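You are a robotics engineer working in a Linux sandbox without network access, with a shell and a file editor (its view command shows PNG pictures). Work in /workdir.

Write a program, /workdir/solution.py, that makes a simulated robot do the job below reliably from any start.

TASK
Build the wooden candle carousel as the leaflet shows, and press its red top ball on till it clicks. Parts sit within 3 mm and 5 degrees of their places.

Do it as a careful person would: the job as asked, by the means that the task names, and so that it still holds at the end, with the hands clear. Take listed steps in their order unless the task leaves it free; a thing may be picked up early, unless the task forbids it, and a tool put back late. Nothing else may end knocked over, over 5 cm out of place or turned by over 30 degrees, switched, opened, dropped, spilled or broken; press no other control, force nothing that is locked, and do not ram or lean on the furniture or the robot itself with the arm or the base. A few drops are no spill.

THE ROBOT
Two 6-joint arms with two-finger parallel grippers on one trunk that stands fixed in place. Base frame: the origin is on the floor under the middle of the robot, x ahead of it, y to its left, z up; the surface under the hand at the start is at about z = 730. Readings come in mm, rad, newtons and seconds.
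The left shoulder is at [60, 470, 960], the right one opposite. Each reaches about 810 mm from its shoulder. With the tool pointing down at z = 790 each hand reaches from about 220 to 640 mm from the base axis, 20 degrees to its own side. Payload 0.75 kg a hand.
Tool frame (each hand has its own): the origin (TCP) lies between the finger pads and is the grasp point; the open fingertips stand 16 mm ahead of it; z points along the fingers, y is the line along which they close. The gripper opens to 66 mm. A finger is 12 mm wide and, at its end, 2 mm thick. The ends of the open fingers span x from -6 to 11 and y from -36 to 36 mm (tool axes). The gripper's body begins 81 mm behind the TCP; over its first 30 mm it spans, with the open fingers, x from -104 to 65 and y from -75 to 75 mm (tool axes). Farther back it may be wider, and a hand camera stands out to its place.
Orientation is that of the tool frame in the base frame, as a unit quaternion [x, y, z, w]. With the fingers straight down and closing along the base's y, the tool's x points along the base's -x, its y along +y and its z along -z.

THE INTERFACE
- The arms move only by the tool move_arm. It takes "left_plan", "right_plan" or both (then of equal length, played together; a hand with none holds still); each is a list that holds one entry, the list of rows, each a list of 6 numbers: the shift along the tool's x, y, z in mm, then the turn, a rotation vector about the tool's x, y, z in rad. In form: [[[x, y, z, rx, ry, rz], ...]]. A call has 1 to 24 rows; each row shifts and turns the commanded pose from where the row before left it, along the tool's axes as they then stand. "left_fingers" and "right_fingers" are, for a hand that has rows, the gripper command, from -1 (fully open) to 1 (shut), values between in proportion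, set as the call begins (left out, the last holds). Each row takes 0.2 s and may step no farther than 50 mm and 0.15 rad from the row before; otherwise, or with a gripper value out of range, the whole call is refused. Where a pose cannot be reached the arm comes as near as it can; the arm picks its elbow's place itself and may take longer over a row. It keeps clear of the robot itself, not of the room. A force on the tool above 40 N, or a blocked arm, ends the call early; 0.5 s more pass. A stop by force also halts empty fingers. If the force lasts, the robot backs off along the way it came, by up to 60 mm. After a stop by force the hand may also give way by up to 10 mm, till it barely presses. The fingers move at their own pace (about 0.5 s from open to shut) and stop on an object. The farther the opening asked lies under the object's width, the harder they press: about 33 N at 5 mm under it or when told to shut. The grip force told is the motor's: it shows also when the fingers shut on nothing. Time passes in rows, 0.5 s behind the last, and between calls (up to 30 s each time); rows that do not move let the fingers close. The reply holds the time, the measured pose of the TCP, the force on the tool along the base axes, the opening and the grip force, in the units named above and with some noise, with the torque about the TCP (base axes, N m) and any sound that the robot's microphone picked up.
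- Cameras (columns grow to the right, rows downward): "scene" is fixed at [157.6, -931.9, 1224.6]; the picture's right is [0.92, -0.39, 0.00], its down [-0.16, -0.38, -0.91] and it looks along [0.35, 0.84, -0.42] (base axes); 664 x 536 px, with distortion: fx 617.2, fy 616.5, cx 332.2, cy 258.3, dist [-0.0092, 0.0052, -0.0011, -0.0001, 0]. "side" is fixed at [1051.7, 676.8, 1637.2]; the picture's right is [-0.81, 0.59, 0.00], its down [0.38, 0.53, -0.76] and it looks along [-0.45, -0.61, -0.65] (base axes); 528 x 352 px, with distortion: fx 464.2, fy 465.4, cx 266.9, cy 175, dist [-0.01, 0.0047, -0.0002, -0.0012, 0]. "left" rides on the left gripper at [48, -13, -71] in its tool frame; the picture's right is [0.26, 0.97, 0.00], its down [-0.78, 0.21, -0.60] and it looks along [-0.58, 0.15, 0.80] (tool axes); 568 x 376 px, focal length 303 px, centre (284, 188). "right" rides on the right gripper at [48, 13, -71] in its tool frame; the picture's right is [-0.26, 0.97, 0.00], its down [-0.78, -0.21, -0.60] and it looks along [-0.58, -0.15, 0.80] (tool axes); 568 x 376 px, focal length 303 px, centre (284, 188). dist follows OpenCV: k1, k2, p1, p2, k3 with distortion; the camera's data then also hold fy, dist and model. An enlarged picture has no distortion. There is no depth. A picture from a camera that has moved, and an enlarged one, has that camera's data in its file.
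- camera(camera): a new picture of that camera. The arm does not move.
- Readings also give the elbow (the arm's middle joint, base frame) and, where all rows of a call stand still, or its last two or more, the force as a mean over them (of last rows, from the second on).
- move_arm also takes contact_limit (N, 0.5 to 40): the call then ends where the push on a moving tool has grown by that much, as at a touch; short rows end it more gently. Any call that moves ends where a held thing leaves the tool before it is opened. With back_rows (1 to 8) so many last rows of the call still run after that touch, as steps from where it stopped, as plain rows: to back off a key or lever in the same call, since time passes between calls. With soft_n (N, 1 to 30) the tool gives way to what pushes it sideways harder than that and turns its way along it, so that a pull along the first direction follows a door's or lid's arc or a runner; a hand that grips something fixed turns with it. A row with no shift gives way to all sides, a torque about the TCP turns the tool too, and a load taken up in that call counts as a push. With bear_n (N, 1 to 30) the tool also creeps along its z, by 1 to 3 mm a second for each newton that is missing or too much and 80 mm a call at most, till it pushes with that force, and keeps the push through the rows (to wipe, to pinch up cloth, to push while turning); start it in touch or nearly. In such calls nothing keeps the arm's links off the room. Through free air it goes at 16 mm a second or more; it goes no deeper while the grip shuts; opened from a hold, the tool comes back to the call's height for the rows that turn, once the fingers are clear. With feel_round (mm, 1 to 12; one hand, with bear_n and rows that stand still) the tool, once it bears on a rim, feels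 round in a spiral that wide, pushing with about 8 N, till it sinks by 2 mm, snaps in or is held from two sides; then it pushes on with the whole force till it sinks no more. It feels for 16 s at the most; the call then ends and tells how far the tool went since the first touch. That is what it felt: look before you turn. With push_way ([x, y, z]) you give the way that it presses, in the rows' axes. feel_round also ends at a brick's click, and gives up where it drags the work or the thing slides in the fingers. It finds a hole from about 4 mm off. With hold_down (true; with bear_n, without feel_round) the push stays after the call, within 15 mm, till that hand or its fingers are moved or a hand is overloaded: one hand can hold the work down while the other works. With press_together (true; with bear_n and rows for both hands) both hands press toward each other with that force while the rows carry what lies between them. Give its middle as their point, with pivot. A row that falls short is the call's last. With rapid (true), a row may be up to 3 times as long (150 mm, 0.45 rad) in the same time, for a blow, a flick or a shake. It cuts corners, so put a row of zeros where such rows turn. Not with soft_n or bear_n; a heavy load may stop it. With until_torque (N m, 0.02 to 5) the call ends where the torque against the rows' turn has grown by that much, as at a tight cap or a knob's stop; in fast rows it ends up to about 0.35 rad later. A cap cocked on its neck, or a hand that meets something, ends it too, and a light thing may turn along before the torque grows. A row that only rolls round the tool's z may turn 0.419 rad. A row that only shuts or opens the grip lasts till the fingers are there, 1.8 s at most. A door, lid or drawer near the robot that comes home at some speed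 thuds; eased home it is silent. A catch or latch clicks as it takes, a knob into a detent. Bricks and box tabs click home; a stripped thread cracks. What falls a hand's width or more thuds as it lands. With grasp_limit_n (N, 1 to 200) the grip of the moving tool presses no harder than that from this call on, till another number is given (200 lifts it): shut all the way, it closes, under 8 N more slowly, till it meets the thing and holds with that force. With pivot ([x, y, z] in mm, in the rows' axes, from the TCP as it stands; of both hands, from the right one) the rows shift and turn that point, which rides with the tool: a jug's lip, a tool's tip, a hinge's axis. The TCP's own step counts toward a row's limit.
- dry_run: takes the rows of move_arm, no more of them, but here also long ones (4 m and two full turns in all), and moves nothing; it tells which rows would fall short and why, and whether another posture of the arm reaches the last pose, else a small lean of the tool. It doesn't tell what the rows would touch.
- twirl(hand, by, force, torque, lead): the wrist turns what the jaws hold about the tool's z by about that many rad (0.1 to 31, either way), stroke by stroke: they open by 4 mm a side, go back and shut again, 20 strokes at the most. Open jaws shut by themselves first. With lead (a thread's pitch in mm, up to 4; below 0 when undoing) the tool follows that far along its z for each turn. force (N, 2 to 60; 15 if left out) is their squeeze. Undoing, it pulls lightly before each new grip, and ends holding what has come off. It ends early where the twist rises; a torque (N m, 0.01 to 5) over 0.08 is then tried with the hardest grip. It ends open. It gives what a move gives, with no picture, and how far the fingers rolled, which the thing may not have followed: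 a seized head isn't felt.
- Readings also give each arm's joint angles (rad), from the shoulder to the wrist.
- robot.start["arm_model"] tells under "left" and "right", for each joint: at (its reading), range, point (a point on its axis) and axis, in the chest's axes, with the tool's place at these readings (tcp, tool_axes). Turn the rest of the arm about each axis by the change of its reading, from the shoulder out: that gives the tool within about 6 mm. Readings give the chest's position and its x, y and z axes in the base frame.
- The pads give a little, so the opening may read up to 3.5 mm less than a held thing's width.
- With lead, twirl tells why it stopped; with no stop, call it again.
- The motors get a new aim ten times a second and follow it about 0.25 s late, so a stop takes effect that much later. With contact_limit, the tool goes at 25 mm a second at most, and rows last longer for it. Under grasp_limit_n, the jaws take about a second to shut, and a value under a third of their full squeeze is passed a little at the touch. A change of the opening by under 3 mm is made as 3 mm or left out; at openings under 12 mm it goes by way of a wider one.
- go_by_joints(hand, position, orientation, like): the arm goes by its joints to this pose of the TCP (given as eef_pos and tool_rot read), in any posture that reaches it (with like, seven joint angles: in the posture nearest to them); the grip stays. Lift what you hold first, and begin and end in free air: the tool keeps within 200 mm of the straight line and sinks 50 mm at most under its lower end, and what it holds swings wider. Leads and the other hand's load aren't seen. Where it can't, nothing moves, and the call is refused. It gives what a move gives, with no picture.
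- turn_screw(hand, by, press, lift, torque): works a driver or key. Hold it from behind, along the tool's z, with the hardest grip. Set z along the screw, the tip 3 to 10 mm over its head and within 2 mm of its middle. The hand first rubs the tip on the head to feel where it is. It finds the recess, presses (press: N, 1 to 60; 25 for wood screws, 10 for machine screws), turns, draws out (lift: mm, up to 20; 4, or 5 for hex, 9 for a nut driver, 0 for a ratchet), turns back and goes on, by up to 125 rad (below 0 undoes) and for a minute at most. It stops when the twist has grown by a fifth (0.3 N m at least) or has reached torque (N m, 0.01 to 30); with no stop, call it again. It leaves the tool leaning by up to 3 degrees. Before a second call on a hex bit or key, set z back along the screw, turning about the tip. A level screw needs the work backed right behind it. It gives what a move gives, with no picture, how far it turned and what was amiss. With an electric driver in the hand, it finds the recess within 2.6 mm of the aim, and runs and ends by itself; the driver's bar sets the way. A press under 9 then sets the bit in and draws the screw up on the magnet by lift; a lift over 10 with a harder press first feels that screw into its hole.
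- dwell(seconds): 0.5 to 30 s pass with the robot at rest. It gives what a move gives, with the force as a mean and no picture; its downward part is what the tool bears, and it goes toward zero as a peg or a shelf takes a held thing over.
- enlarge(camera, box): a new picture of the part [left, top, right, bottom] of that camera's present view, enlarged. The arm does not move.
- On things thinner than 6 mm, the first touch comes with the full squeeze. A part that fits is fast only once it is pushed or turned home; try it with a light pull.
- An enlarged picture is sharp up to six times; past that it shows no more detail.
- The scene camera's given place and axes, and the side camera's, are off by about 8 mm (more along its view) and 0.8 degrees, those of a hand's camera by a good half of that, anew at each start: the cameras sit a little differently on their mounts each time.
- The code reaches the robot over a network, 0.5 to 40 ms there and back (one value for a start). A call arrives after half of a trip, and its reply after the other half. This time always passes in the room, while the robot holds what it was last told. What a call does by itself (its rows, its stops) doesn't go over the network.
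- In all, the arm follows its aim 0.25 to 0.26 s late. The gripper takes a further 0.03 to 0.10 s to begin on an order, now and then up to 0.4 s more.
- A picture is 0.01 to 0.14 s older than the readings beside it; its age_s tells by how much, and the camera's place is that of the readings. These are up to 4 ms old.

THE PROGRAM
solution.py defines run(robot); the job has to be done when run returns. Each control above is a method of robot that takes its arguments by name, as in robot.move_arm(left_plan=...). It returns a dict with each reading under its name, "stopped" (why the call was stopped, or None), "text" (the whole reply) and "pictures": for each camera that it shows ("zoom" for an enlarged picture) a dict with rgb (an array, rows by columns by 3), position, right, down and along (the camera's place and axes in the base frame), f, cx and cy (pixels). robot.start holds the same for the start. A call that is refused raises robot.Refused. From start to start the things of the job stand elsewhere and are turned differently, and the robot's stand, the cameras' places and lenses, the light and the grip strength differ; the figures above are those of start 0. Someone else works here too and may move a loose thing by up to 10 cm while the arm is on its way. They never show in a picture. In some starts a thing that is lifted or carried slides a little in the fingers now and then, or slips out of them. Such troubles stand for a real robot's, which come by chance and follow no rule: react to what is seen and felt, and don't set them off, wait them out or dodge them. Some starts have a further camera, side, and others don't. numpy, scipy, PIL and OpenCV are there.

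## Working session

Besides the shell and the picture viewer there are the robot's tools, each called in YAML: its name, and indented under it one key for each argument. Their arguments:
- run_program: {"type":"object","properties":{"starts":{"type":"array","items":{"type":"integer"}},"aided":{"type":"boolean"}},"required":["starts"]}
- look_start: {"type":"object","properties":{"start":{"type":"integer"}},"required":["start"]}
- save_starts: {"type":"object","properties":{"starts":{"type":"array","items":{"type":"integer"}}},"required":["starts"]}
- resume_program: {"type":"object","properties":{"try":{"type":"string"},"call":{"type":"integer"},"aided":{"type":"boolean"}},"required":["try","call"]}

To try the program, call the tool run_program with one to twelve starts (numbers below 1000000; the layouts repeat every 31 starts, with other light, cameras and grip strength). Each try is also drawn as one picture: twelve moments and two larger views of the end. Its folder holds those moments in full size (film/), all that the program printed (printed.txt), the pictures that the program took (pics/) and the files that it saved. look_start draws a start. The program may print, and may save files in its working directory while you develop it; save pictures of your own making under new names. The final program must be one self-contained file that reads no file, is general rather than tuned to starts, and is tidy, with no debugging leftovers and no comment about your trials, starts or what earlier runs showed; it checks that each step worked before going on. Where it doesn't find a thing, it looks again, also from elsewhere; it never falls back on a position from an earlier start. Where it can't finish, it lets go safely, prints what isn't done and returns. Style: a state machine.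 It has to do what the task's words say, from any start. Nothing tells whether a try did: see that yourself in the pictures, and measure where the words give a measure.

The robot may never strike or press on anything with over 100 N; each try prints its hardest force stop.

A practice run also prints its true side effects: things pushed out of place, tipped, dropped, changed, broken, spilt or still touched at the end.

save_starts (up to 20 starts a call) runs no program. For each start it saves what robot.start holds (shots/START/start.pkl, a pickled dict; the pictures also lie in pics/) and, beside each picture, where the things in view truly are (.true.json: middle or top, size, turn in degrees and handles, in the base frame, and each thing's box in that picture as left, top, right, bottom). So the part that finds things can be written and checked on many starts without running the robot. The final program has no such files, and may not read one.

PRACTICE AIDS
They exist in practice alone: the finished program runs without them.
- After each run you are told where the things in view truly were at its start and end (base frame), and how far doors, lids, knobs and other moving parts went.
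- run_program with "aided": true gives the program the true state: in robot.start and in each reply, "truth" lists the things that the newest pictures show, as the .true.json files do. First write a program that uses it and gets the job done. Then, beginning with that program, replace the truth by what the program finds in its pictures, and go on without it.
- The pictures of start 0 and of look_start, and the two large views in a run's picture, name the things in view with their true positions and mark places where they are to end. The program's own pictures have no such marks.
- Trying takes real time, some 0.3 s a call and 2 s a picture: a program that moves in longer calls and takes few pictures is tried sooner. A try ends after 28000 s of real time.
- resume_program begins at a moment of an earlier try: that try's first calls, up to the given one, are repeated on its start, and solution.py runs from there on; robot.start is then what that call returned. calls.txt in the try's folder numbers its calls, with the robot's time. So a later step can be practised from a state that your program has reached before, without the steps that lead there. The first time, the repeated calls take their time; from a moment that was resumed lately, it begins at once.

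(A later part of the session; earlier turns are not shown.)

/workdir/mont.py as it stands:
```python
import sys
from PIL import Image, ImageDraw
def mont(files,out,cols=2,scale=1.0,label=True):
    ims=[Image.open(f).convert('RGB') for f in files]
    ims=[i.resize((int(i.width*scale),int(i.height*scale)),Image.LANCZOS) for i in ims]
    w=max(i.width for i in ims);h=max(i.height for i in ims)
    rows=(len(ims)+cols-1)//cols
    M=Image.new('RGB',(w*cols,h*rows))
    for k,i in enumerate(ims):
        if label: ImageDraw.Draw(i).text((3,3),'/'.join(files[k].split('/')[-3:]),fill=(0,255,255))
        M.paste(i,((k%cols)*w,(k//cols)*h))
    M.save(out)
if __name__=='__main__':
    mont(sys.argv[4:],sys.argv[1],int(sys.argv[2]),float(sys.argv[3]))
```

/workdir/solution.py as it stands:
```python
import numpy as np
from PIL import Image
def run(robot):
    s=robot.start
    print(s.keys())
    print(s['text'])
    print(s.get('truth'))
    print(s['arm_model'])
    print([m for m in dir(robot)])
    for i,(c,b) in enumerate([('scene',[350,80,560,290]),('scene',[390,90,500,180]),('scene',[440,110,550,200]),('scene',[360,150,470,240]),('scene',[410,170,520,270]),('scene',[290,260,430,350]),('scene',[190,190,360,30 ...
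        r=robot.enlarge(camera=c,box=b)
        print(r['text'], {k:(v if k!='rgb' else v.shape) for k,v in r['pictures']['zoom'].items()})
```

View /workdir/tmp/a.png

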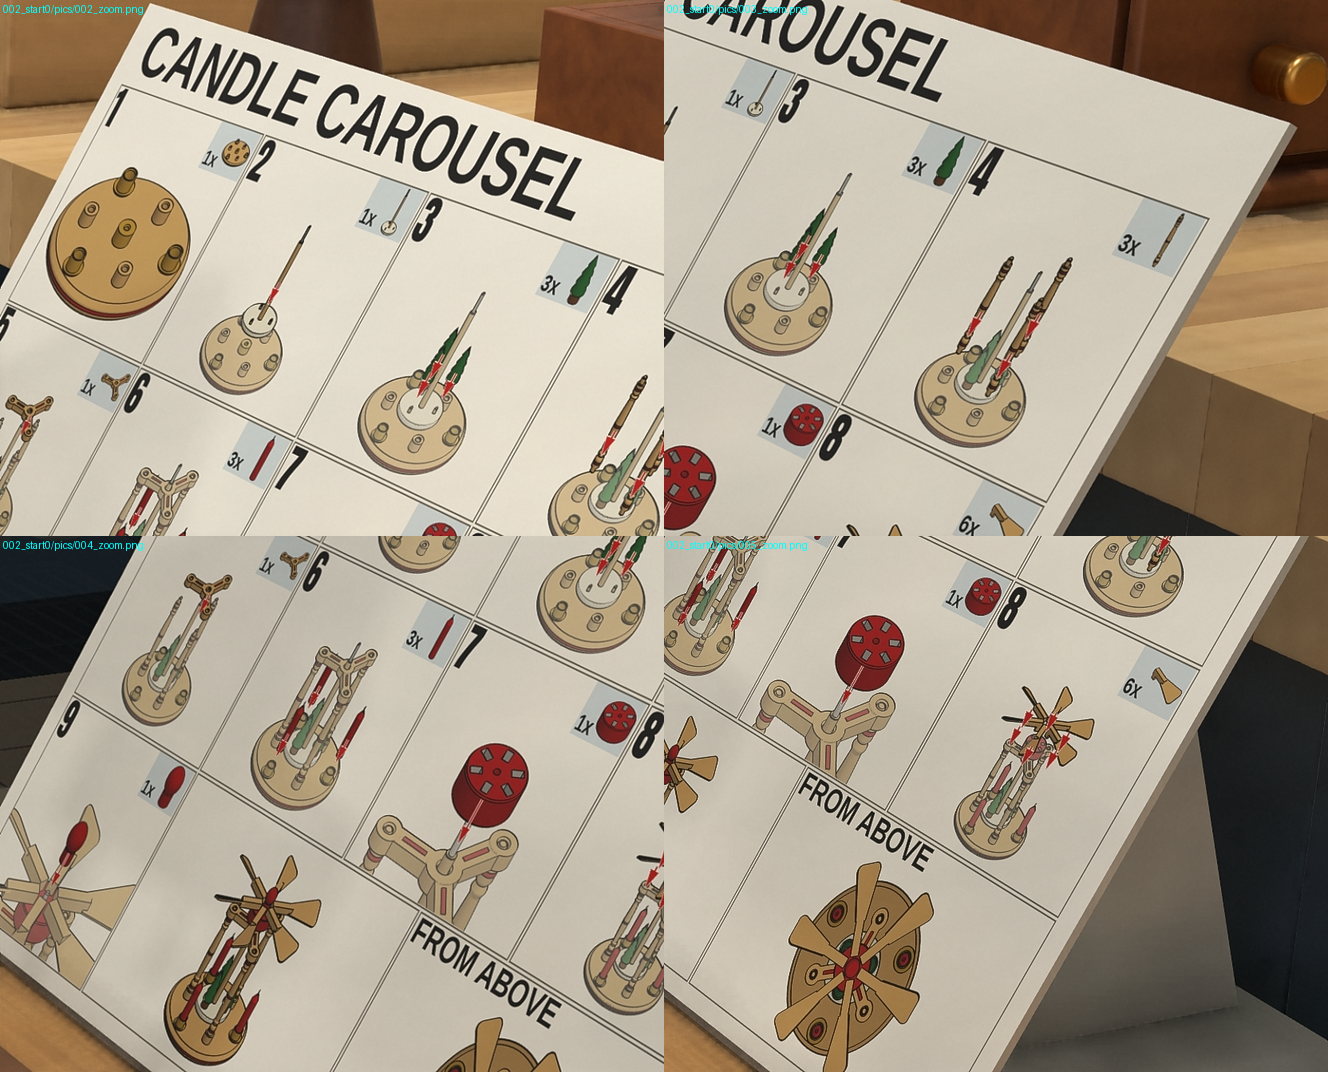

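View /workdir/tmp/b.png

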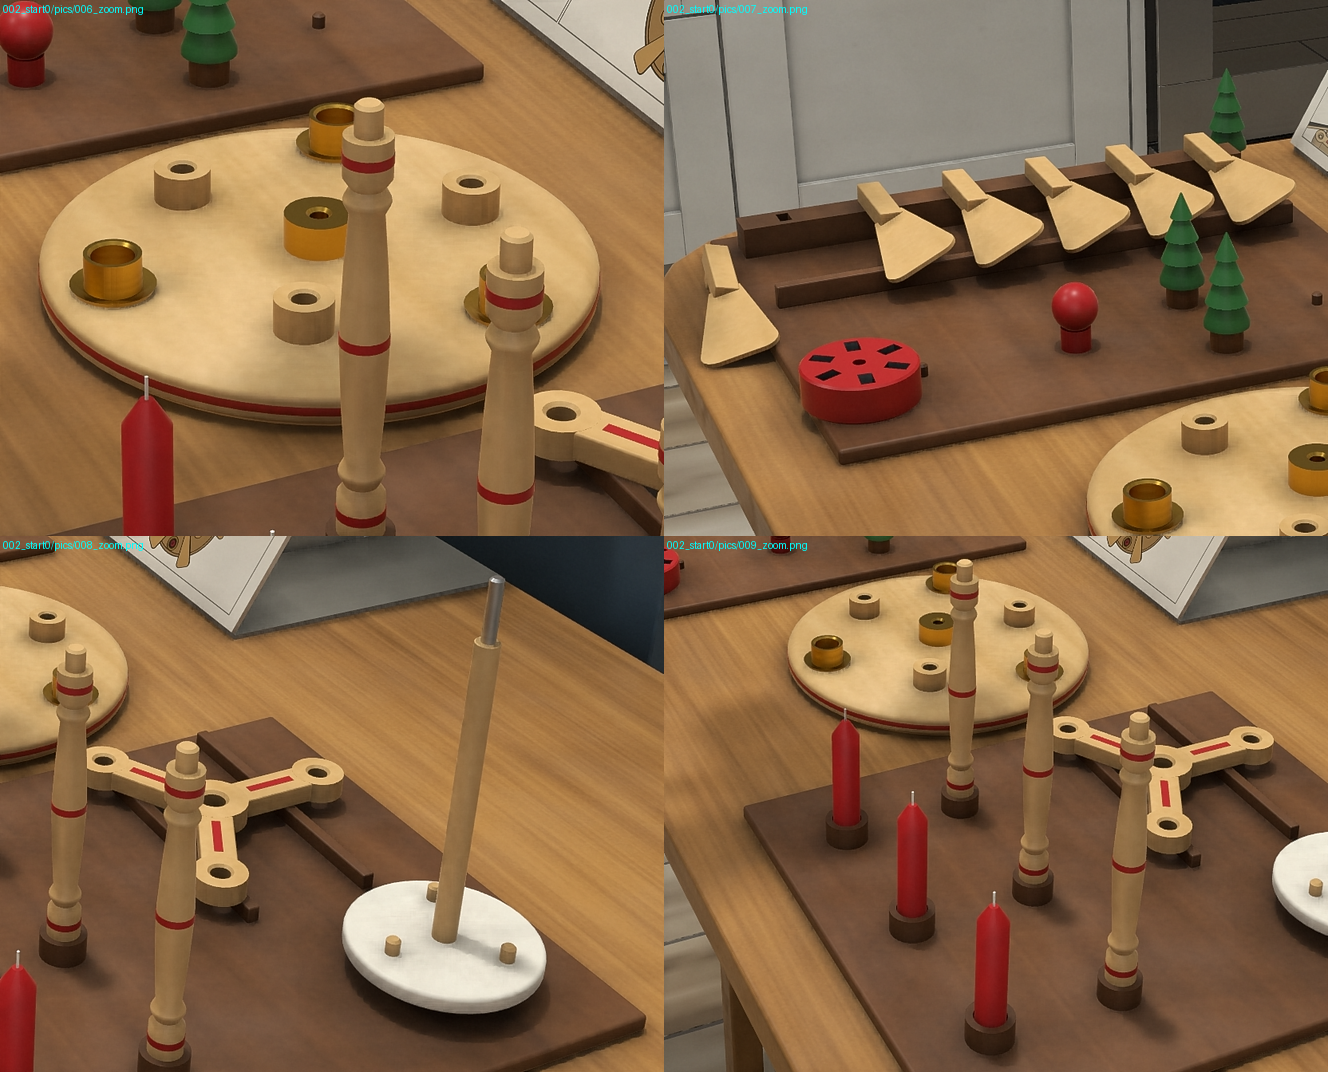

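View /workdir/tmp/c.png

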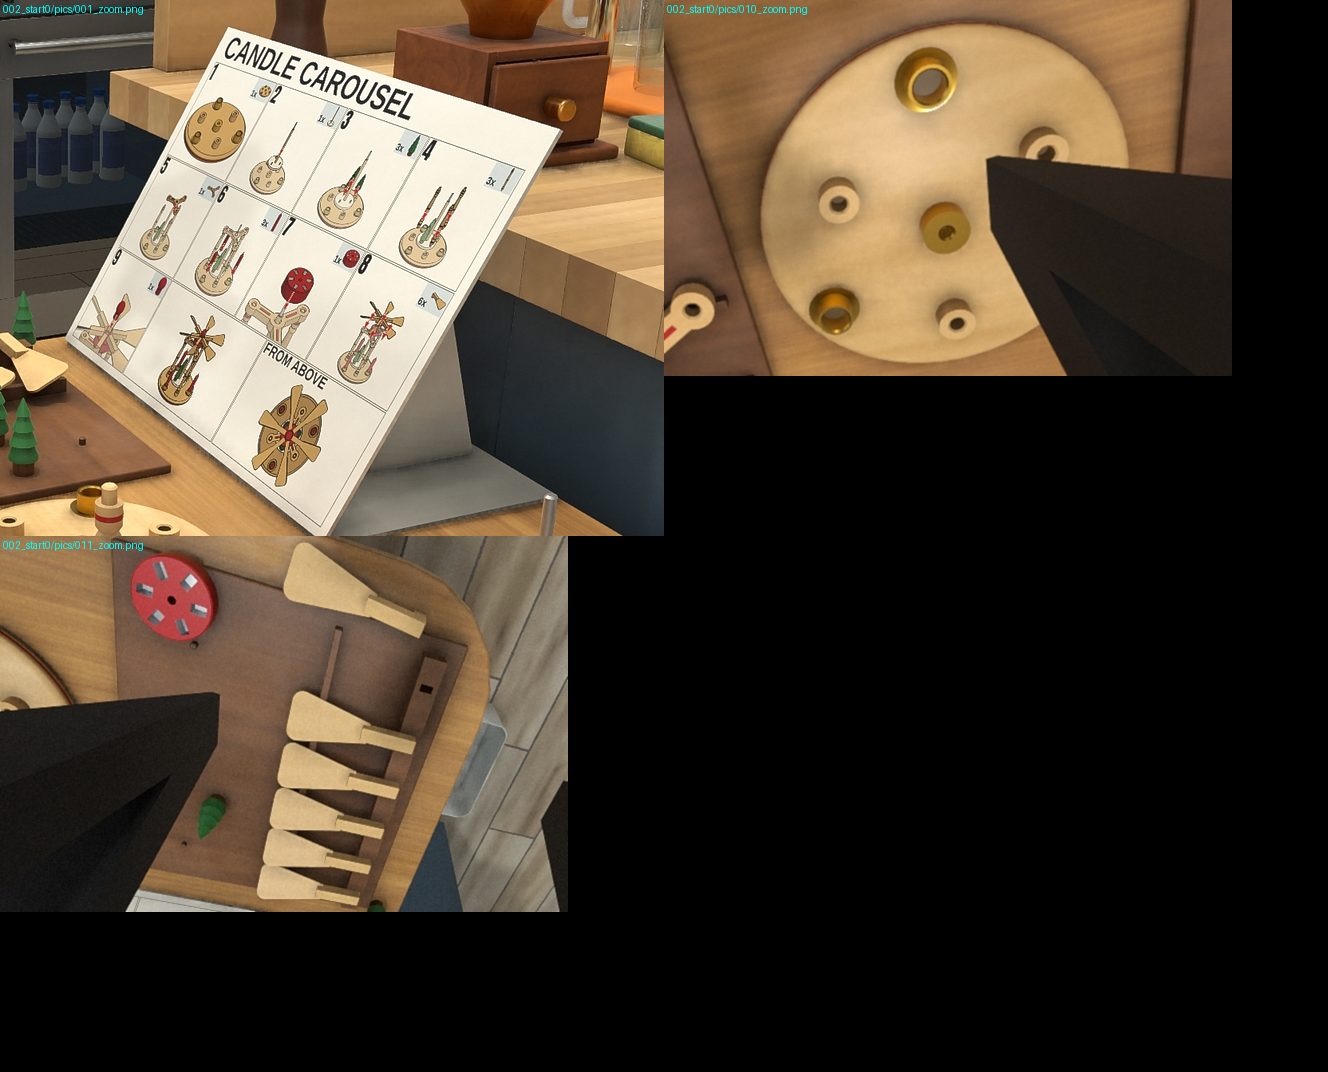

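```bash
cd /workdir; python3 mont.py tmp/a.png 4 0.7 shots/{1..12}/pics/000_scene.png; python3 - <<'E'
import json,pickle,glob
for s in range(20):
    seen={}
    for f in glob.glob(f'shots/{s}/pics/*.true.json'):
        d=json.load(open(f))
        if s==0 and 'scene' in f: print(str(d)[:700])
        for t in (d if isinstance(d,list) else d.get('things',d)):
            seen[(t['name'],tuple(t['centre']))]=t
    st=pickle.load(open(f'shots/{s}/start.pkl','rb'))
    print(s,list(st['pictures']),st['chest position'],st['pictures']['scene']['position'], st['pictures']['scene']['rgb'].shape, st['pictures']['left']['rgb'].shape, st['pictures']['left']['f'])
    if s<4:
      for k in sorted(seen): t=seen[k];print('   ',t['name'],t['centre'],t['size'],t['yaw'],t['tilt'],t['foot_top_z'])
E
```

```text
{'time_s': 0.0, 'things': [{'name': 'carousel base', 'centre': [535.0, -150.0, 744.0], 'size': [190.0, 190.0, 29.0], 'yaw': -90.0, 'tilt': 0, 'foot_top_z': [730.0, 759.0], 'box': [298, 270, 417, 338]}, {'name': 'carousel turntable', 'centre': [607.0, -468.0, 829.0], 'size': [80.0, 80.0, 181.0], 'yaw': -90.0, 'tilt': 0, 'foot_top_z': [739.0, 920.0], 'box': [488, 273, 557, 421]}, {'name': 'little fir tree', 'centre': [560.0, 57.0, 767.0], 'size': [22.0, 22.0, 58.0], 'yaw': -90.0, 'tilt': 0, 'foot_top_z': [738.0, 796.0], 'box': [317, 226, 328, 256]}, {'name': 'turned post', 'centre': [471.0, -314.0, 811.0], 'size': [14.0, 14.0, 144.0], 'yaw': -90.0, 'tilt': 0, 'foot_top_z': [739.0, 883.0], 'box
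0 ['scene', 'right', 'left', 'side'] [0.1, 0.3, 960.0] [ 157.6 -931.9 1224.6] (536, 664, 3) (376, 568, 3) 303.2
    carousel base [535.0, -150.0, 744.0] [190.0, 190.0, 29.0] -90.0 0 [730.0, 759.0]
    carousel turntable [607.0, -468.0, 829.0] [80.0, 80.0, 181.0] -90.0 0 [739.0, 920.0]
    little fir tree [560.0, 2.0, 767.0] [22.0, 22.0, 58.0] -90.0 0 [738.0, 796.0]
    little fir tree [560.0, 57.0, 767.0] [22.0, 22.0, 58.0] -90.0 0 [738.0, 796.0]
    little fir tree [663.0, 241.0, 759.0] [22.0, 22.0, 58.0] -114.0 0 [730.0, 788.0]
    small red candle [406.0, -394.0, 773.0] [14.0, 14.0, 70.0] -90.0 0 [738.0, 808.0]
    small red candle [406.0, -314.0, 773.0] [14.0, 14.0, 70.0] -90.0 0 [738.0, 808.0]
    small red candle [407.0, -474.0, 773.0] [14.0, 14.0, 70.0] -90.0 0 [738.0, 808.0]
    three-armed top frame [593.0, -341.0, 751.0] [124.0, 111.0, 10.0] -90.0 0 [746.0, 756.0]
    turned post [471.0, -394.0, 811.0] [14.0, 14.0, 144.0] -90.0 0 [739.0, 883.0]
    turned post [471.0, -314.0, 811.0] [14.0, 14.0, 144.0] -90.0 0 [739.0, 883.0]
    turned post [472.0, -474.0, 811.0] [14.0, 14.0, 144.0] -90.0 0 [739.0, 883.0]
    vane hub [388.0, 18.0, 747.0] [54.0, 54.0, 18.0] 85.0 0 [738.0, 756.0]
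    wooden vane [354.0, 141.0, 738.0] [103.0, 35.0, 26.0] -96.0 15 [716.0, 761.0]
    wooden vane [446.0, 160.0, 756.0] [103.0, 35.0, 26.0] -90.0 2 [742.0, 770.0]
    wooden vane [492.0, 160.0, 756.0] [103.0, 35.0, 26.0] -90.0 2 [742.0, 770.0]
1 ['scene', 'right', 'left', 'side'] [-0.0, 0.0, 960.1] [ 126.8  708.9 1094.2] (536, 664, 3) (376, 568, 3) 303.2
    carousel base [435.0, -150.0, 744.0] [190.0, 190.0, 29.0] -90.0 0 [730.0, 759.0]
    carousel turntable [505.0, -477.0, 829.0] [80.0, 80.0, 181.0] -90.0 0 [739.0, 920.0]
    little fir tree [460.0, 2.0, 767.0] [22.0, 22.0, 58.0] -90.0 0 [738.0, 796.0]
    little fir tree [460.0, 57.0, 767.0] [22.0, 22.0, 58.0] -90.0 0 [738.0, 796.0]
    little fir tree [562.0, 15.0, 767.0] [22.0, 22.0, 58.0] -106.0 0 [738.0, 796.0]
    small red candle [305.0, -482.0, 773.0] [14.0, 14.0, 70.0] -90.0 0 [738.0, 808.0]
    small red candle [305.0, -402.0, 773.0] [14.0, 14.0, 70.0] -90.0 0 [738.0, 808.0]
    small red candle [305.0, -322.0, 773.0] [14.0, 14.0, 70.0] -90.0 0 [738.0, 808.0]
    three-armed top frame [492.0, -350.0, 751.0] [124.0, 111.0, 10.0] -90.0 0 [746.0, 756.0]
    turned post [370.0, -482.0, 811.0] [14.0, 14.0, 144.0] -90.0 0 [739.0, 883.0]
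    turned post [370.0, -402.0, 811.0] [14.0, 14.0, 144.0] -90.0 0 [739.0, 883.0]
    turned post [370.0, -322.0, 811.0] [14.0, 14.0, 144.0] -90.0 0 [739.0, 883.0]
    vane hub [286.0, -17.0, 747.0] [54.0, 54.0, 18.0] -20.0 0 [738.0, 756.0]
    wooden vane [300.0, 161.0, 756.0] [103.0, 35.0, 26.0] -90.0 2 [742.0, 770.0]
    wooden vane [346.0, 161.0, 756.0] [103.0, 35.0, 26.0] -90.0 2 [742.0, 770.0]
    wooden vane [392.0, 161.0, 756.0] [103.0, 35.0, 26.0] -90.0 2 [742.0, 770.0]
2 ['scene', 'right', 'left', 'side'] [-0.2, 0.1, 960.1] [ 158.7  706.6 1042.6] (536, 664, 3) (376, 568, 3) 303.2
    carousel base [485.0, -150.0, 744.0] [190.0, 190.0, 29.0] -90.0 0 [730.0, 759.0]
    carousel turntable [555.0, -477.0, 829.0] [80.0, 80.0, 181.0] -90.0 0 [739.0, 920.0]
    little fir tree [343.0, 81.0, 767.0] [22.0, 22.0, 58.0] 136.0 0 [738.0, 796.0]
    little fir tree [510.0, 2.0, 767.0] [22.0, 22.0, 58.0] -90.0 0 [738.0, 796.0]
    little fir tree [570.0, 30.0, 767.0] [22.0, 22.0, 58.0] -90.0 0 [738.0, 796.0]
    small red candle [355.0, -482.0, 773.0] [14.0, 14.0, 70.0] -90.0 0 [738.0, 808.0]
    small red candle [355.0, -402.0, 773.0] [14.0, 14.0, 70.0] -90.0 0 [738.0, 808.0]
    small red candle [355.0, -322.0, 773.0] [14.0, 14.0, 70.0] -90.0 0 [738.0, 808.0]
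    three-armed top frame [542.0, -350.0, 751.0] [124.0, 111.0, 10.0] -90.0 0 [746.0, 756.0]
    turned post [420.0, -482.0, 811.0] [14.0, 14.0, 144.0] -90.0 0 [739.0, 883.0]
    turned post [420.0, -402.0, 811.0] [14.0, 14.0, 144.0] -90.0 0 [739.0, 883.0]
    turned post [420.0, -322.0, 811.0] [14.0, 14.0, 144.0] -90.0 0 [739.0, 883.0]
    vane hub [326.0, 15.0, 747.0] [54.0, 54.0, 18.0] -31.0 0 [738.0, 756.0]
    wooden vane [350.0, 161.0, 756.0] [103.0, 35.0, 26.0] -90.0 2 [742.0, 770.0]
    wooden vane [396.0, 161.0, 756.0] [103.0, 35.0, 26.0] -90.0 2 [742.0, 770.0]
    wooden vane [442.0, 161.0, 756.0] [103.0, 35.0, 26.0] -90.0 2 [742.0, 770.0]
3 ['scene', 'right', 'left', 'side'] [0.0, -0.1, 960.0] [ 192.  -828.5 1149.6] (536, 664, 3) (376, 568, 3) 303.2
    carousel base [485.0, 0.0, 744.0] [190.0, 190.0, 29.0] -90.0 0 [730.0, 759.0]
    carousel turntable [555.0, -327.0, 829.0] [80.0, 80.0, 181.0] -90.0 0 [739.0, 920.0]
    little fir tree [304.0, 161.0, 759.0] [22.0, 22.0, 58.0] -178.0 0 [730.0, 788.0]
    little fir tree [510.0, 207.0, 767.0] [22.0, 22.0, 58.0] -90.0 0 [738.0, 796.0]
    little fir tree [641.0, 178.0, 750.0] [22.0, 22.0, 58.0] 151.0 63 [725.0, 775.0]
    small red candle [355.0, -332.0, 773.0] [14.0, 14.0, 70.0] -90.0 0 [738.0, 808.0]
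    small red candle [355.0, -252.0, 773.0] [14.0, 14.0, 70.0] -90.0 0 [738.0, 808.0]
    small red candle [355.0, -172.0, 773.0] [14.0, 14.0, 70.0] -90.0 0 [738.0, 808.0]
    three-armed top frame [542.0, -200.0, 751.0] [124.0, 111.0, 10.0] -90.0 0 [746.0, 756.0]
    turned post [420.0, -332.0, 811.0] [14.0, 14.0, 144.0] -90.0 0 [739.0, 883.0]
    turned post [420.0, -252.0, 811.0] [14.0, 14.0, 144.0] -90.0 0 [739.0, 883.0]
    turned post [420.0, -172.0, 811.0] [14.0, 14.0, 144.0] -90.0 0 [739.0, 883.0]
    vane hub [370.0, 180.0, 747.0] [54.0, 54.0, 18.0] -90.0 0 [738.0, 756.0]
    wooden vane [350.0, 310.0, 756.0] [103.0, 35.0, 26.0] -90.0 2 [742.0, 770.0]
    wooden vane [396.0, 310.0, 756.0] [103.0, 35.0, 26.0] -90.0 2 [742.0, 770.0]
    wooden vane [442.0, 310.0, 756.0] [103.0, 35.0, 26.0] -90.0 2 [742.0, 770.0]
4 ['scene', 'right', 'left', 'side'] [0.0, -0.1, 960.1] [-110.9 1383.7 1296.4] (536, 664, 3) (376, 568, 3) 303.2
5 ['scene', 'right', 'left', 'side'] [-0.1, 0.1, 960.0] [ 118.9 1168.4 1344. ] (536, 664, 3) (376, 568, 3) 303.2
6 ['scene', 'right', 'left', 'side'] [0.1, 0.2, 960.0] [ 124.8  790.3 1170.2] (536, 664, 3) (376, 568, 3) 303.2
7 ['scene', 'right', 'left', 'side'] [-0.2, -0.2, 960.1] [ 120.8 -882.5 1259.3] (536, 664, 3) (376, 568, 3) 303.2
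8 ['scene', 'right', 'left', 'side'] [0.1, 0.0, 960.0] [ 215.   862.9 1247.3] (536, 664, 3) (376, 568, 3) 303.2
9 ['scene', 'right', 'left', 'side'] [-0.0, 0.2, 960.2] [ 113.3  688.4 1269.9] (536, 664, 3) (376, 568, 3) 303.2
10 ['scene', 'right', 'left', 'side'] [-0.1, -0.0, 959.8] [  46.2  742.7 1146.4] (536, 664, 3) (376, 568, 3) 303.2
11 ['scene', 'right', 'left', 'side'] [-0.1, -0.1, 960.0] [-103.4 1559.8 1498.7] (536, 664, 3) (376, 568, 3) 303.2
12 ['scene', 'right', 'left', 'side'] [-0.1, 0.1, 960.0] [  -3.8 -798.6 1265.5] (536, 664, 3) (376, 568, 3) 303.2
13 ['scene', 'right', 'left', 'side'] [-0.1, -0.2, 960.0] [  70.9 1115.2 1310. ] (536, 664, 3) (376, 568, 3) 303.2
14 ['scene', 'right', 'left', 'side'] [-0.1, 0.1, 960.0] [  73.4  840.4 1092.1] (536, 664, 3) (376, 568, 3) 303.2
15 ['scene', 'right', 'left', 'side'] [0.0, 0.0, 959.9] [ 125.7 -905.9 1270.6] (536, 664, 3) (376, 568, 3) 303.2
16 ['scene', 'right', 'left', 'side'] [-0.1, 0.0, 960.0] [ 215.3  846.7 1199.3] (536, 664, 3) (376, 568, 3) 303.2
17 ['scene', 'right', 'left', 'side'] [0.0, 0.1, 960.0] [ 315.4  826.7 1262.8] (536, 664, 3) (376, 568, 3) 303.2
18 ['scene', 'right', 'left', 'side'] [-0.0, -0.0, 960.0] [ 132.9  813.7 1258.6] (536, 664, 3) (376, 568, 3) 303.2
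19 ['scene', 'right', 'left', 'side'] [0.1, 0.0, 959.9] [ 158.9  773.4 1143.7] (536, 664, 3) (376, 568, 3) 303.2
```

View /workdir/tmp/a.png

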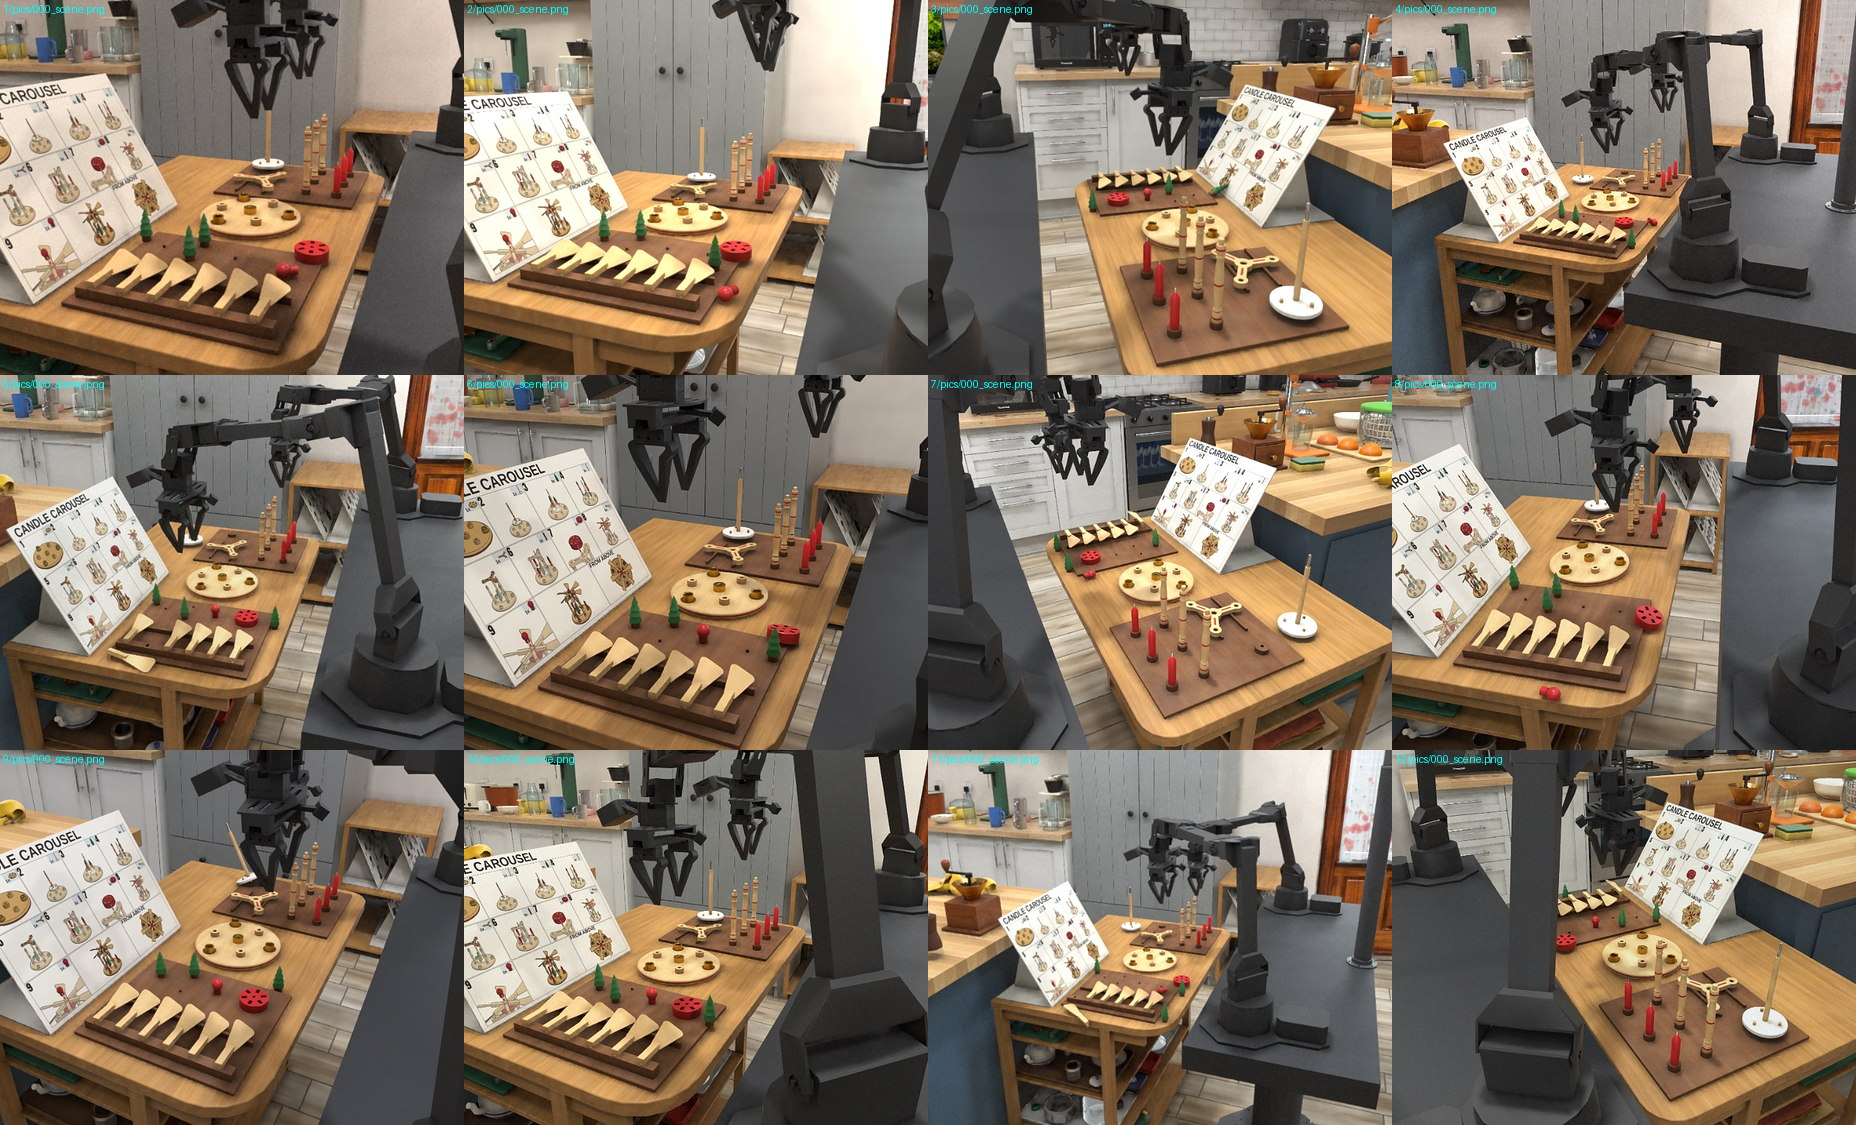

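```bash
cd /workdir; python3 - <<'E'
import json,pickle,glob
import numpy as np
for s in range(20):
    seen={}
    for f in glob.glob(f'shots/{s}/pics/*.true.json'):
        d=json.load(open(f))
        for t in d['things']:
            seen[(t['name'],tuple(t['centre']))]=t
    b=[t for t in seen.values() if t['name']=='carousel base'][0]
    B=np.array(b['centre'])
    st=pickle.load(open(f'shots/{s}/start.pkl','rb'))
    print(s,'base',b['centre'],b['yaw'],len(seen),'L',st['left_eef_pos'],'R',st['right_eef_pos'])
    o=''
    for k in sorted(seen):
        t=seen[k]
        if t['yaw']!=-90 or t['tilt']>2: o+=f"   {t['name'].split()[-1]} {(np.array(t['centre'])-[B[0],B[1],0]).astype(int).tolist()} y{t['yaw']:.0f} t{t['tilt']};"
    print(o)
E
python3 mont.py tmp/a.png 4 0.7 shots/{13..19}/pics/000_scene.png
```

```text
0 base [535.0, -150.0, 744.0] -90.0 16 L [324.7, 141.7, 1049.2] R [398.6, -214.0, 1020.4]
   tree [128, 391, 759] y-114 t0;   hub [-147, 168, 747] y85 t0;   vane [-181, 291, 738] y-96 t15;
1 base [435.0, -150.0, 744.0] -90.0 16 L [347.0, 67.0, 989.7] R [360.3, -212.2, 1008.1]
   tree [127, 165, 767] y-106 t0;   hub [-149, 133, 747] y-20 t0;
2 base [485.0, -150.0, 744.0] -90.0 16 L [283.5, 61.8, 1069.7] R [339.1, -245.1, 1060.2]
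   tree [-142, 231, 767] y136 t0;   hub [-159, 165, 747] y-31 t0;
3 base [485.0, 0.0, 744.0] -90.0 16 L [411.0, 283.7, 1059.8] R [405.8, -99.4, 962.9]
   tree [-181, 161, 759] y-178 t0;   tree [156, 178, 750] y151 t63;
4 base [485.0, -100.0, 744.0] -90.0 16 L [372.6, 189.9, 1002.6] R [324.3, -142.6, 1050.3]
   turntable [187, -193, 820] y62 t0;   tree [-181, 301, 759] y-35 t0;
5 base [485.0, 0.0, 744.0] -90.0 16 L [466.3, 298.8, 975.6] R [346.3, -73.8, 1016.1]
   turntable [185, -247, 820] y-100 t0;   tree [-180, 175, 759] y85 t0;   tree [115, 164, 767] y-106 t0;
6 base [435.0, -50.0, 744.0] -90.0 16 L [397.1, 237.1, 1024.5] R [278.6, -81.4, 1068.0]
   turntable [71, -324, 829] y-89 t0;   tree [-158, 186, 767] y-73 t0;   candle [-131, -171, 773] y-89 t0;   candle [-130, -251, 773] y-89 t0;   candle [-129, -331, 773] y-89 t0;   frame [56, -197, 751] y-89 t0;   post [-66, -170, 811] y-89 t0;   post [-65, -250, 811] y-89 t0;   post [-64, -330, 811] y-89 t0;   hub [-156, 116, 746] y152 t15;
7 base [485.0, -100.0, 744.0] -90.0 16 L [331.9, 123.0, 991.0] R [328.3, -132.9, 1047.7]
   turntable [183, -302, 820] y106 t0;   tree [-181, 164, 759] y83 t0;   tree [-180, 298, 759] y140 t0;
8 base [485.0, 0.0, 744.0] -90.0 16 L [365.3, 202.8, 990.3] R [285.1, -53.8, 1022.8]
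   tree [126, 142, 767] y170 t0;   hub [-176, 198, 746] y60 t15;
9 base [485.0, -100.0, 744.0] -90.0 16 L [319.8, 152.0, 1037.6] R [428.0, -238.8, 981.6]
   turntable [152, -330, 819] y165 t28;   tree [-137, 110, 759] y-156 t0;
10 base [485.0, -50.0, 744.0] -90.0 16 L [382.5, 168.8, 977.0] R [343.4, -85.0, 1011.5]
   tree [-169, 198, 767] y17 t0;
11 base [485.0, 0.0, 744.0] -90.0 16 L [358.4, 215.4, 1057.0] R [338.1, -103.1, 991.2]
   turntable [190, -281, 821] y93 t0;   tree [-181, 195, 759] y170 t0;   tree [-181, 356, 759] y-128 t0;   tree [129, 155, 767] y-176 t0;   hub [-160, 134, 747] y-12 t0;   vane [-125, 309, 756] y-91 t2;   vane [-79, 308, 756] y-91 t2;   vane [-33, 308, 756] y-91 t2;
12 base [435.0, -50.0, 744.0] -90.0 16 L [317.4, 157.1, 1055.1] R [339.7, -98.2, 997.4]
   tree [-46, 390, 759] y76 t0;   tree [122, 137, 767] y58 t0;   hub [-147, 125, 747] y95 t0;
13 base [435.0, -50.0, 744.0] -90.0 16 L [360.3, 212.4, 1023.3] R [284.8, -54.9, 1051.2]
   tree [35, 145, 767] y-91 t0;   tree [36, 200, 767] y-91 t0;   tree [67, 396, 759] y-88 t0;   hub [-133, 190, 747] y-94 t0;   vane [-122, 306, 756] y-91 t2;   vane [-76, 305, 756] y-91 t2;   vane [-30, 304, 756] y-91 t2;
14 base [485.0, 0.0, 744.0] -90.0 16 L [373.4, 277.0, 1044.3] R [341.9, -89.1, 1002.4]
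   turntable [182, -257, 820] y-174 t0;   tree [-61, 393, 759] y158 t0;   tree [-14, 393, 759] y-82 t0;   tree [130, 111, 759] y88 t0;   vane [-185, 138, 737] y-88 t23;
15 base [485.0, -100.0, 744.0] -90.0 16 L [341.7, 92.4, 1008.5] R [361.2, -211.0, 1064.1]
   turntable [128, -322, 828] y-168 t0;   hub [-167, 148, 745] y34 t13;   vane [-166, 276, 740] y109 t31;
16 base [435.0, -50.0, 744.0] -90.0 16 L [360.0, 212.6, 991.8] R [342.4, -89.9, 998.9]
   turntable [132, -328, 828] y-114 t0;   tree [20, 392, 759] y-55 t0;   tree [38, 147, 767] y-91 t0;   tree [99, 174, 767] y-91 t0;   candle [-129, -176, 773] y-88 t0;   candle [-127, -256, 773] y-88 t0;   candle [-125, -336, 773] y-88 t0;   frame [58, -199, 751] y-88 t0;   post [-64, -174, 811] y-88 t0;   post [-62, -254, 811] y-88 t0;   post [-60, -334, 811] y-88 t0;   hub [-163, 159, 746] y-127 t15;   vane [-119, 308, 756] y-91 t2;   vane [-73, 307, 756] y-91 t2;   vane [-27, 306, 756] y-91 t2;
17 base [535.0, 0.0, 744.0] -90.0 16 L [358.1, 216.4, 1039.1] R [334.8, -114.1, 1025.8]
   hub [-171, 121, 746] y121 t16;
18 base [485.0, 0.0, 744.0] -90.0 16 L [363.0, 208.1, 1055.9] R [346.5, -70.7, 990.6]
   turntable [133, -334, 820] y169 t0;   tree [-178, 116, 759] y162 t0;   hub [-182, 180, 745] y5 t12;
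19 base [535.0, -100.0, 744.0] -90.0 16 L [375.7, 181.7, 969.1] R [424.0, -202.1, 970.3]
   tree [-156, 310, 767] y-72 t0;   hub [-150, 171, 747] y-155 t0;   vane [-150, 405, 738] y-169 t178;   vane [6, 406, 738] y-14 t43;
```

View /workdir/tmp/a.png

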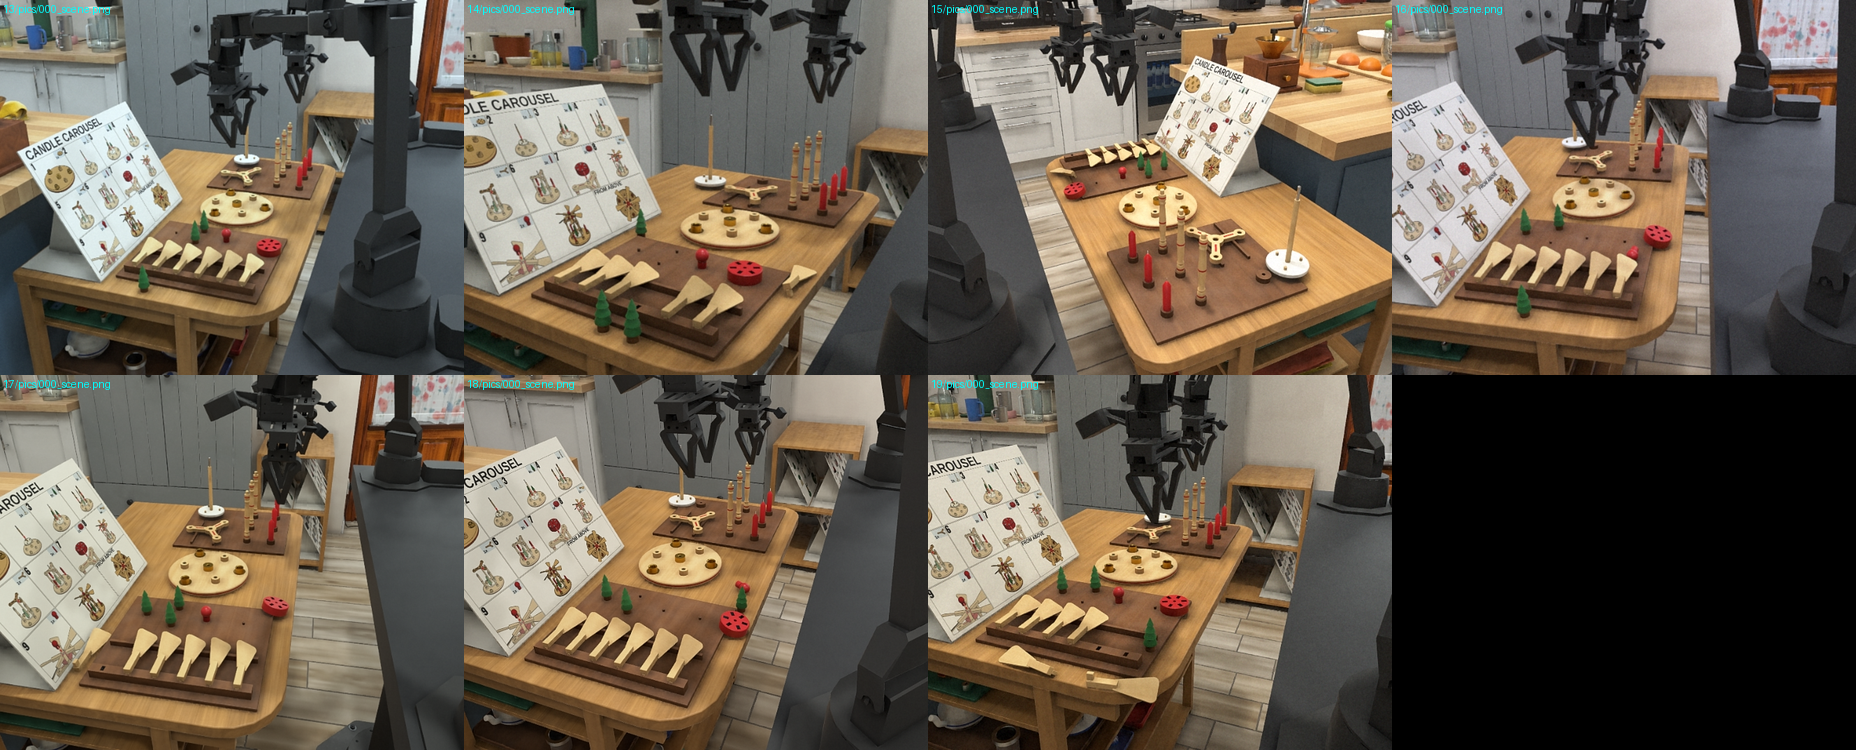

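```bash
cd /workdir; mkdir -p dev
cat > dev/exp_lib.py <<'E'
import numpy as np, time, os, pickle
from scipy.spatial.transform import Rotation as Rot
def pose(p,R):
    T=np.eye(4);T[:3,:3]=R;T[:3,3]=p;return T
def rd(r,h): return pose(r[h+'_eef_pos'],Rot.from_quat(r[h+'_tool_rot']).as_matrix())
SH={'left':np.array([60,470,960.]),'right':np.array([60,-470,960.])}
def aim(h,p,tilt,roll=0,az=None):
    p=np.array(p,float)
    if az is None: az=np.degrees(np.arctan2(p[1]-SH[h][1],p[0]-SH[h][0]))
    R=Rot.from_euler('z',az,degrees=True)*Rot.from_euler('y',180-tilt,degrees=True)*Rot.from_euler('z',roll,degrees=True)
    return pose(p,R.as_matrix())
class X:
    def __init__(s,robot):
        s.r=robot;s.last=robot.start;s.cmd={h:rd(robot.start,h) for h in SH};s.log=[]
    def rows(s,A,B,step=30,ang=0.12):
        rv=Rot.from_matrix(A[:3,:3].T@B[:3,:3]).as_rotvec();d=B[:3,3]-A[:3,3]
        n=int(max(1,np.ceil(np.linalg.norm(d)/step),np.ceil(np.linalg.norm(rv)/ang)))
        out=[];R=A[:3,:3]
        for i in range(n):
            out.append([float(v) for v in np.r_[R.T@d/n,rv/n]]);R=R@Rot.from_rotvec(rv/n).as_matrix()
        return out
    def go(s,h,T,step=30,ang=0.12,still=2,quiet=False,**k):
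        rows=s.rows(s.cmd[h],T,step,ang)+[[0.]*6]*still
        while rows:
            t=time.time()
            s.last=s.r.move_arm(**{h+'_plan':[rows[:24]]},**k);rows=rows[24:]
        s.cmd[h]=T
        M=rd(s.last,h)
        if not quiet: print(h,'cmd',T[:3,3].round(1),'err',(M[:3,3]-T[:3,3]).round(2),np.degrees(Rot.from_matrix(M[:3,:3]@T[:3,:3].T).as_rotvec()).round(2),'F',s.last[h+'_wrist_force'],'q',s.last[h+'_joint angles'],s.last['stopped'],list(s.last['pictures']),'t',s.last['time_s'],'real %.1f'%(time.time()-t))
        return s.last
    def pic(s,c,box=None,tag=''):
        t=time.time()
        r=s.r.camera(camera=c) if box is None else s.r.enlarge(camera=c,box=[int(b) for b in box])
        p=r['pictures']['zoom' if box is not None else c]
        s.log.append(dict(tag=tag,cam=c,pic=p,read={k:v for k,v in s.last.items() if k!='pictures'},truth=r.get('truth')))
        print('pic',c,tag,'real %.1f'%(time.time()-t))
        return p
    def save(s): pickle.dump(s.log,open('log.pkl','wb'))
E
cat > dev/t1.py <<'E'
def run(robot):
    print(os.getcwd(),os.cpu_count())
    x=X(robot)
    r=x.go('right',x.cmd['right']);print(r['text']);print(r.keys())
    r=x.go('right',x.cmd['right'])
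    T=aim('right',[480,-200,900],20)
    x.go('right',T); p=x.pic('right');print(x.log[-1]['pic']['position'])
    x.go('right',T)
    for ax in range(3):
        for d in [1,1,1,1,1,-1,-1,-1,-1,-1]:
            T=T.copy();T[ax,3]+=d;x.go('right',T,still=1)
    r=robot.dry_run(right_plan=[[[0,0,-300,0,0,0]]]);print(r['text'],r.keys())
    r=robot.dry_run(right_plan=[[[-400,0,0,0,0,0]]]);print(r['text'])
    r=robot.dwell(seconds=1);print(r['text'])
    r=robot.camera(camera='scene');print(r['text'],r.keys())
    x.save()
E
cat dev/exp_lib.py dev/t1.py > solution.py
```

```text
(no output)
```

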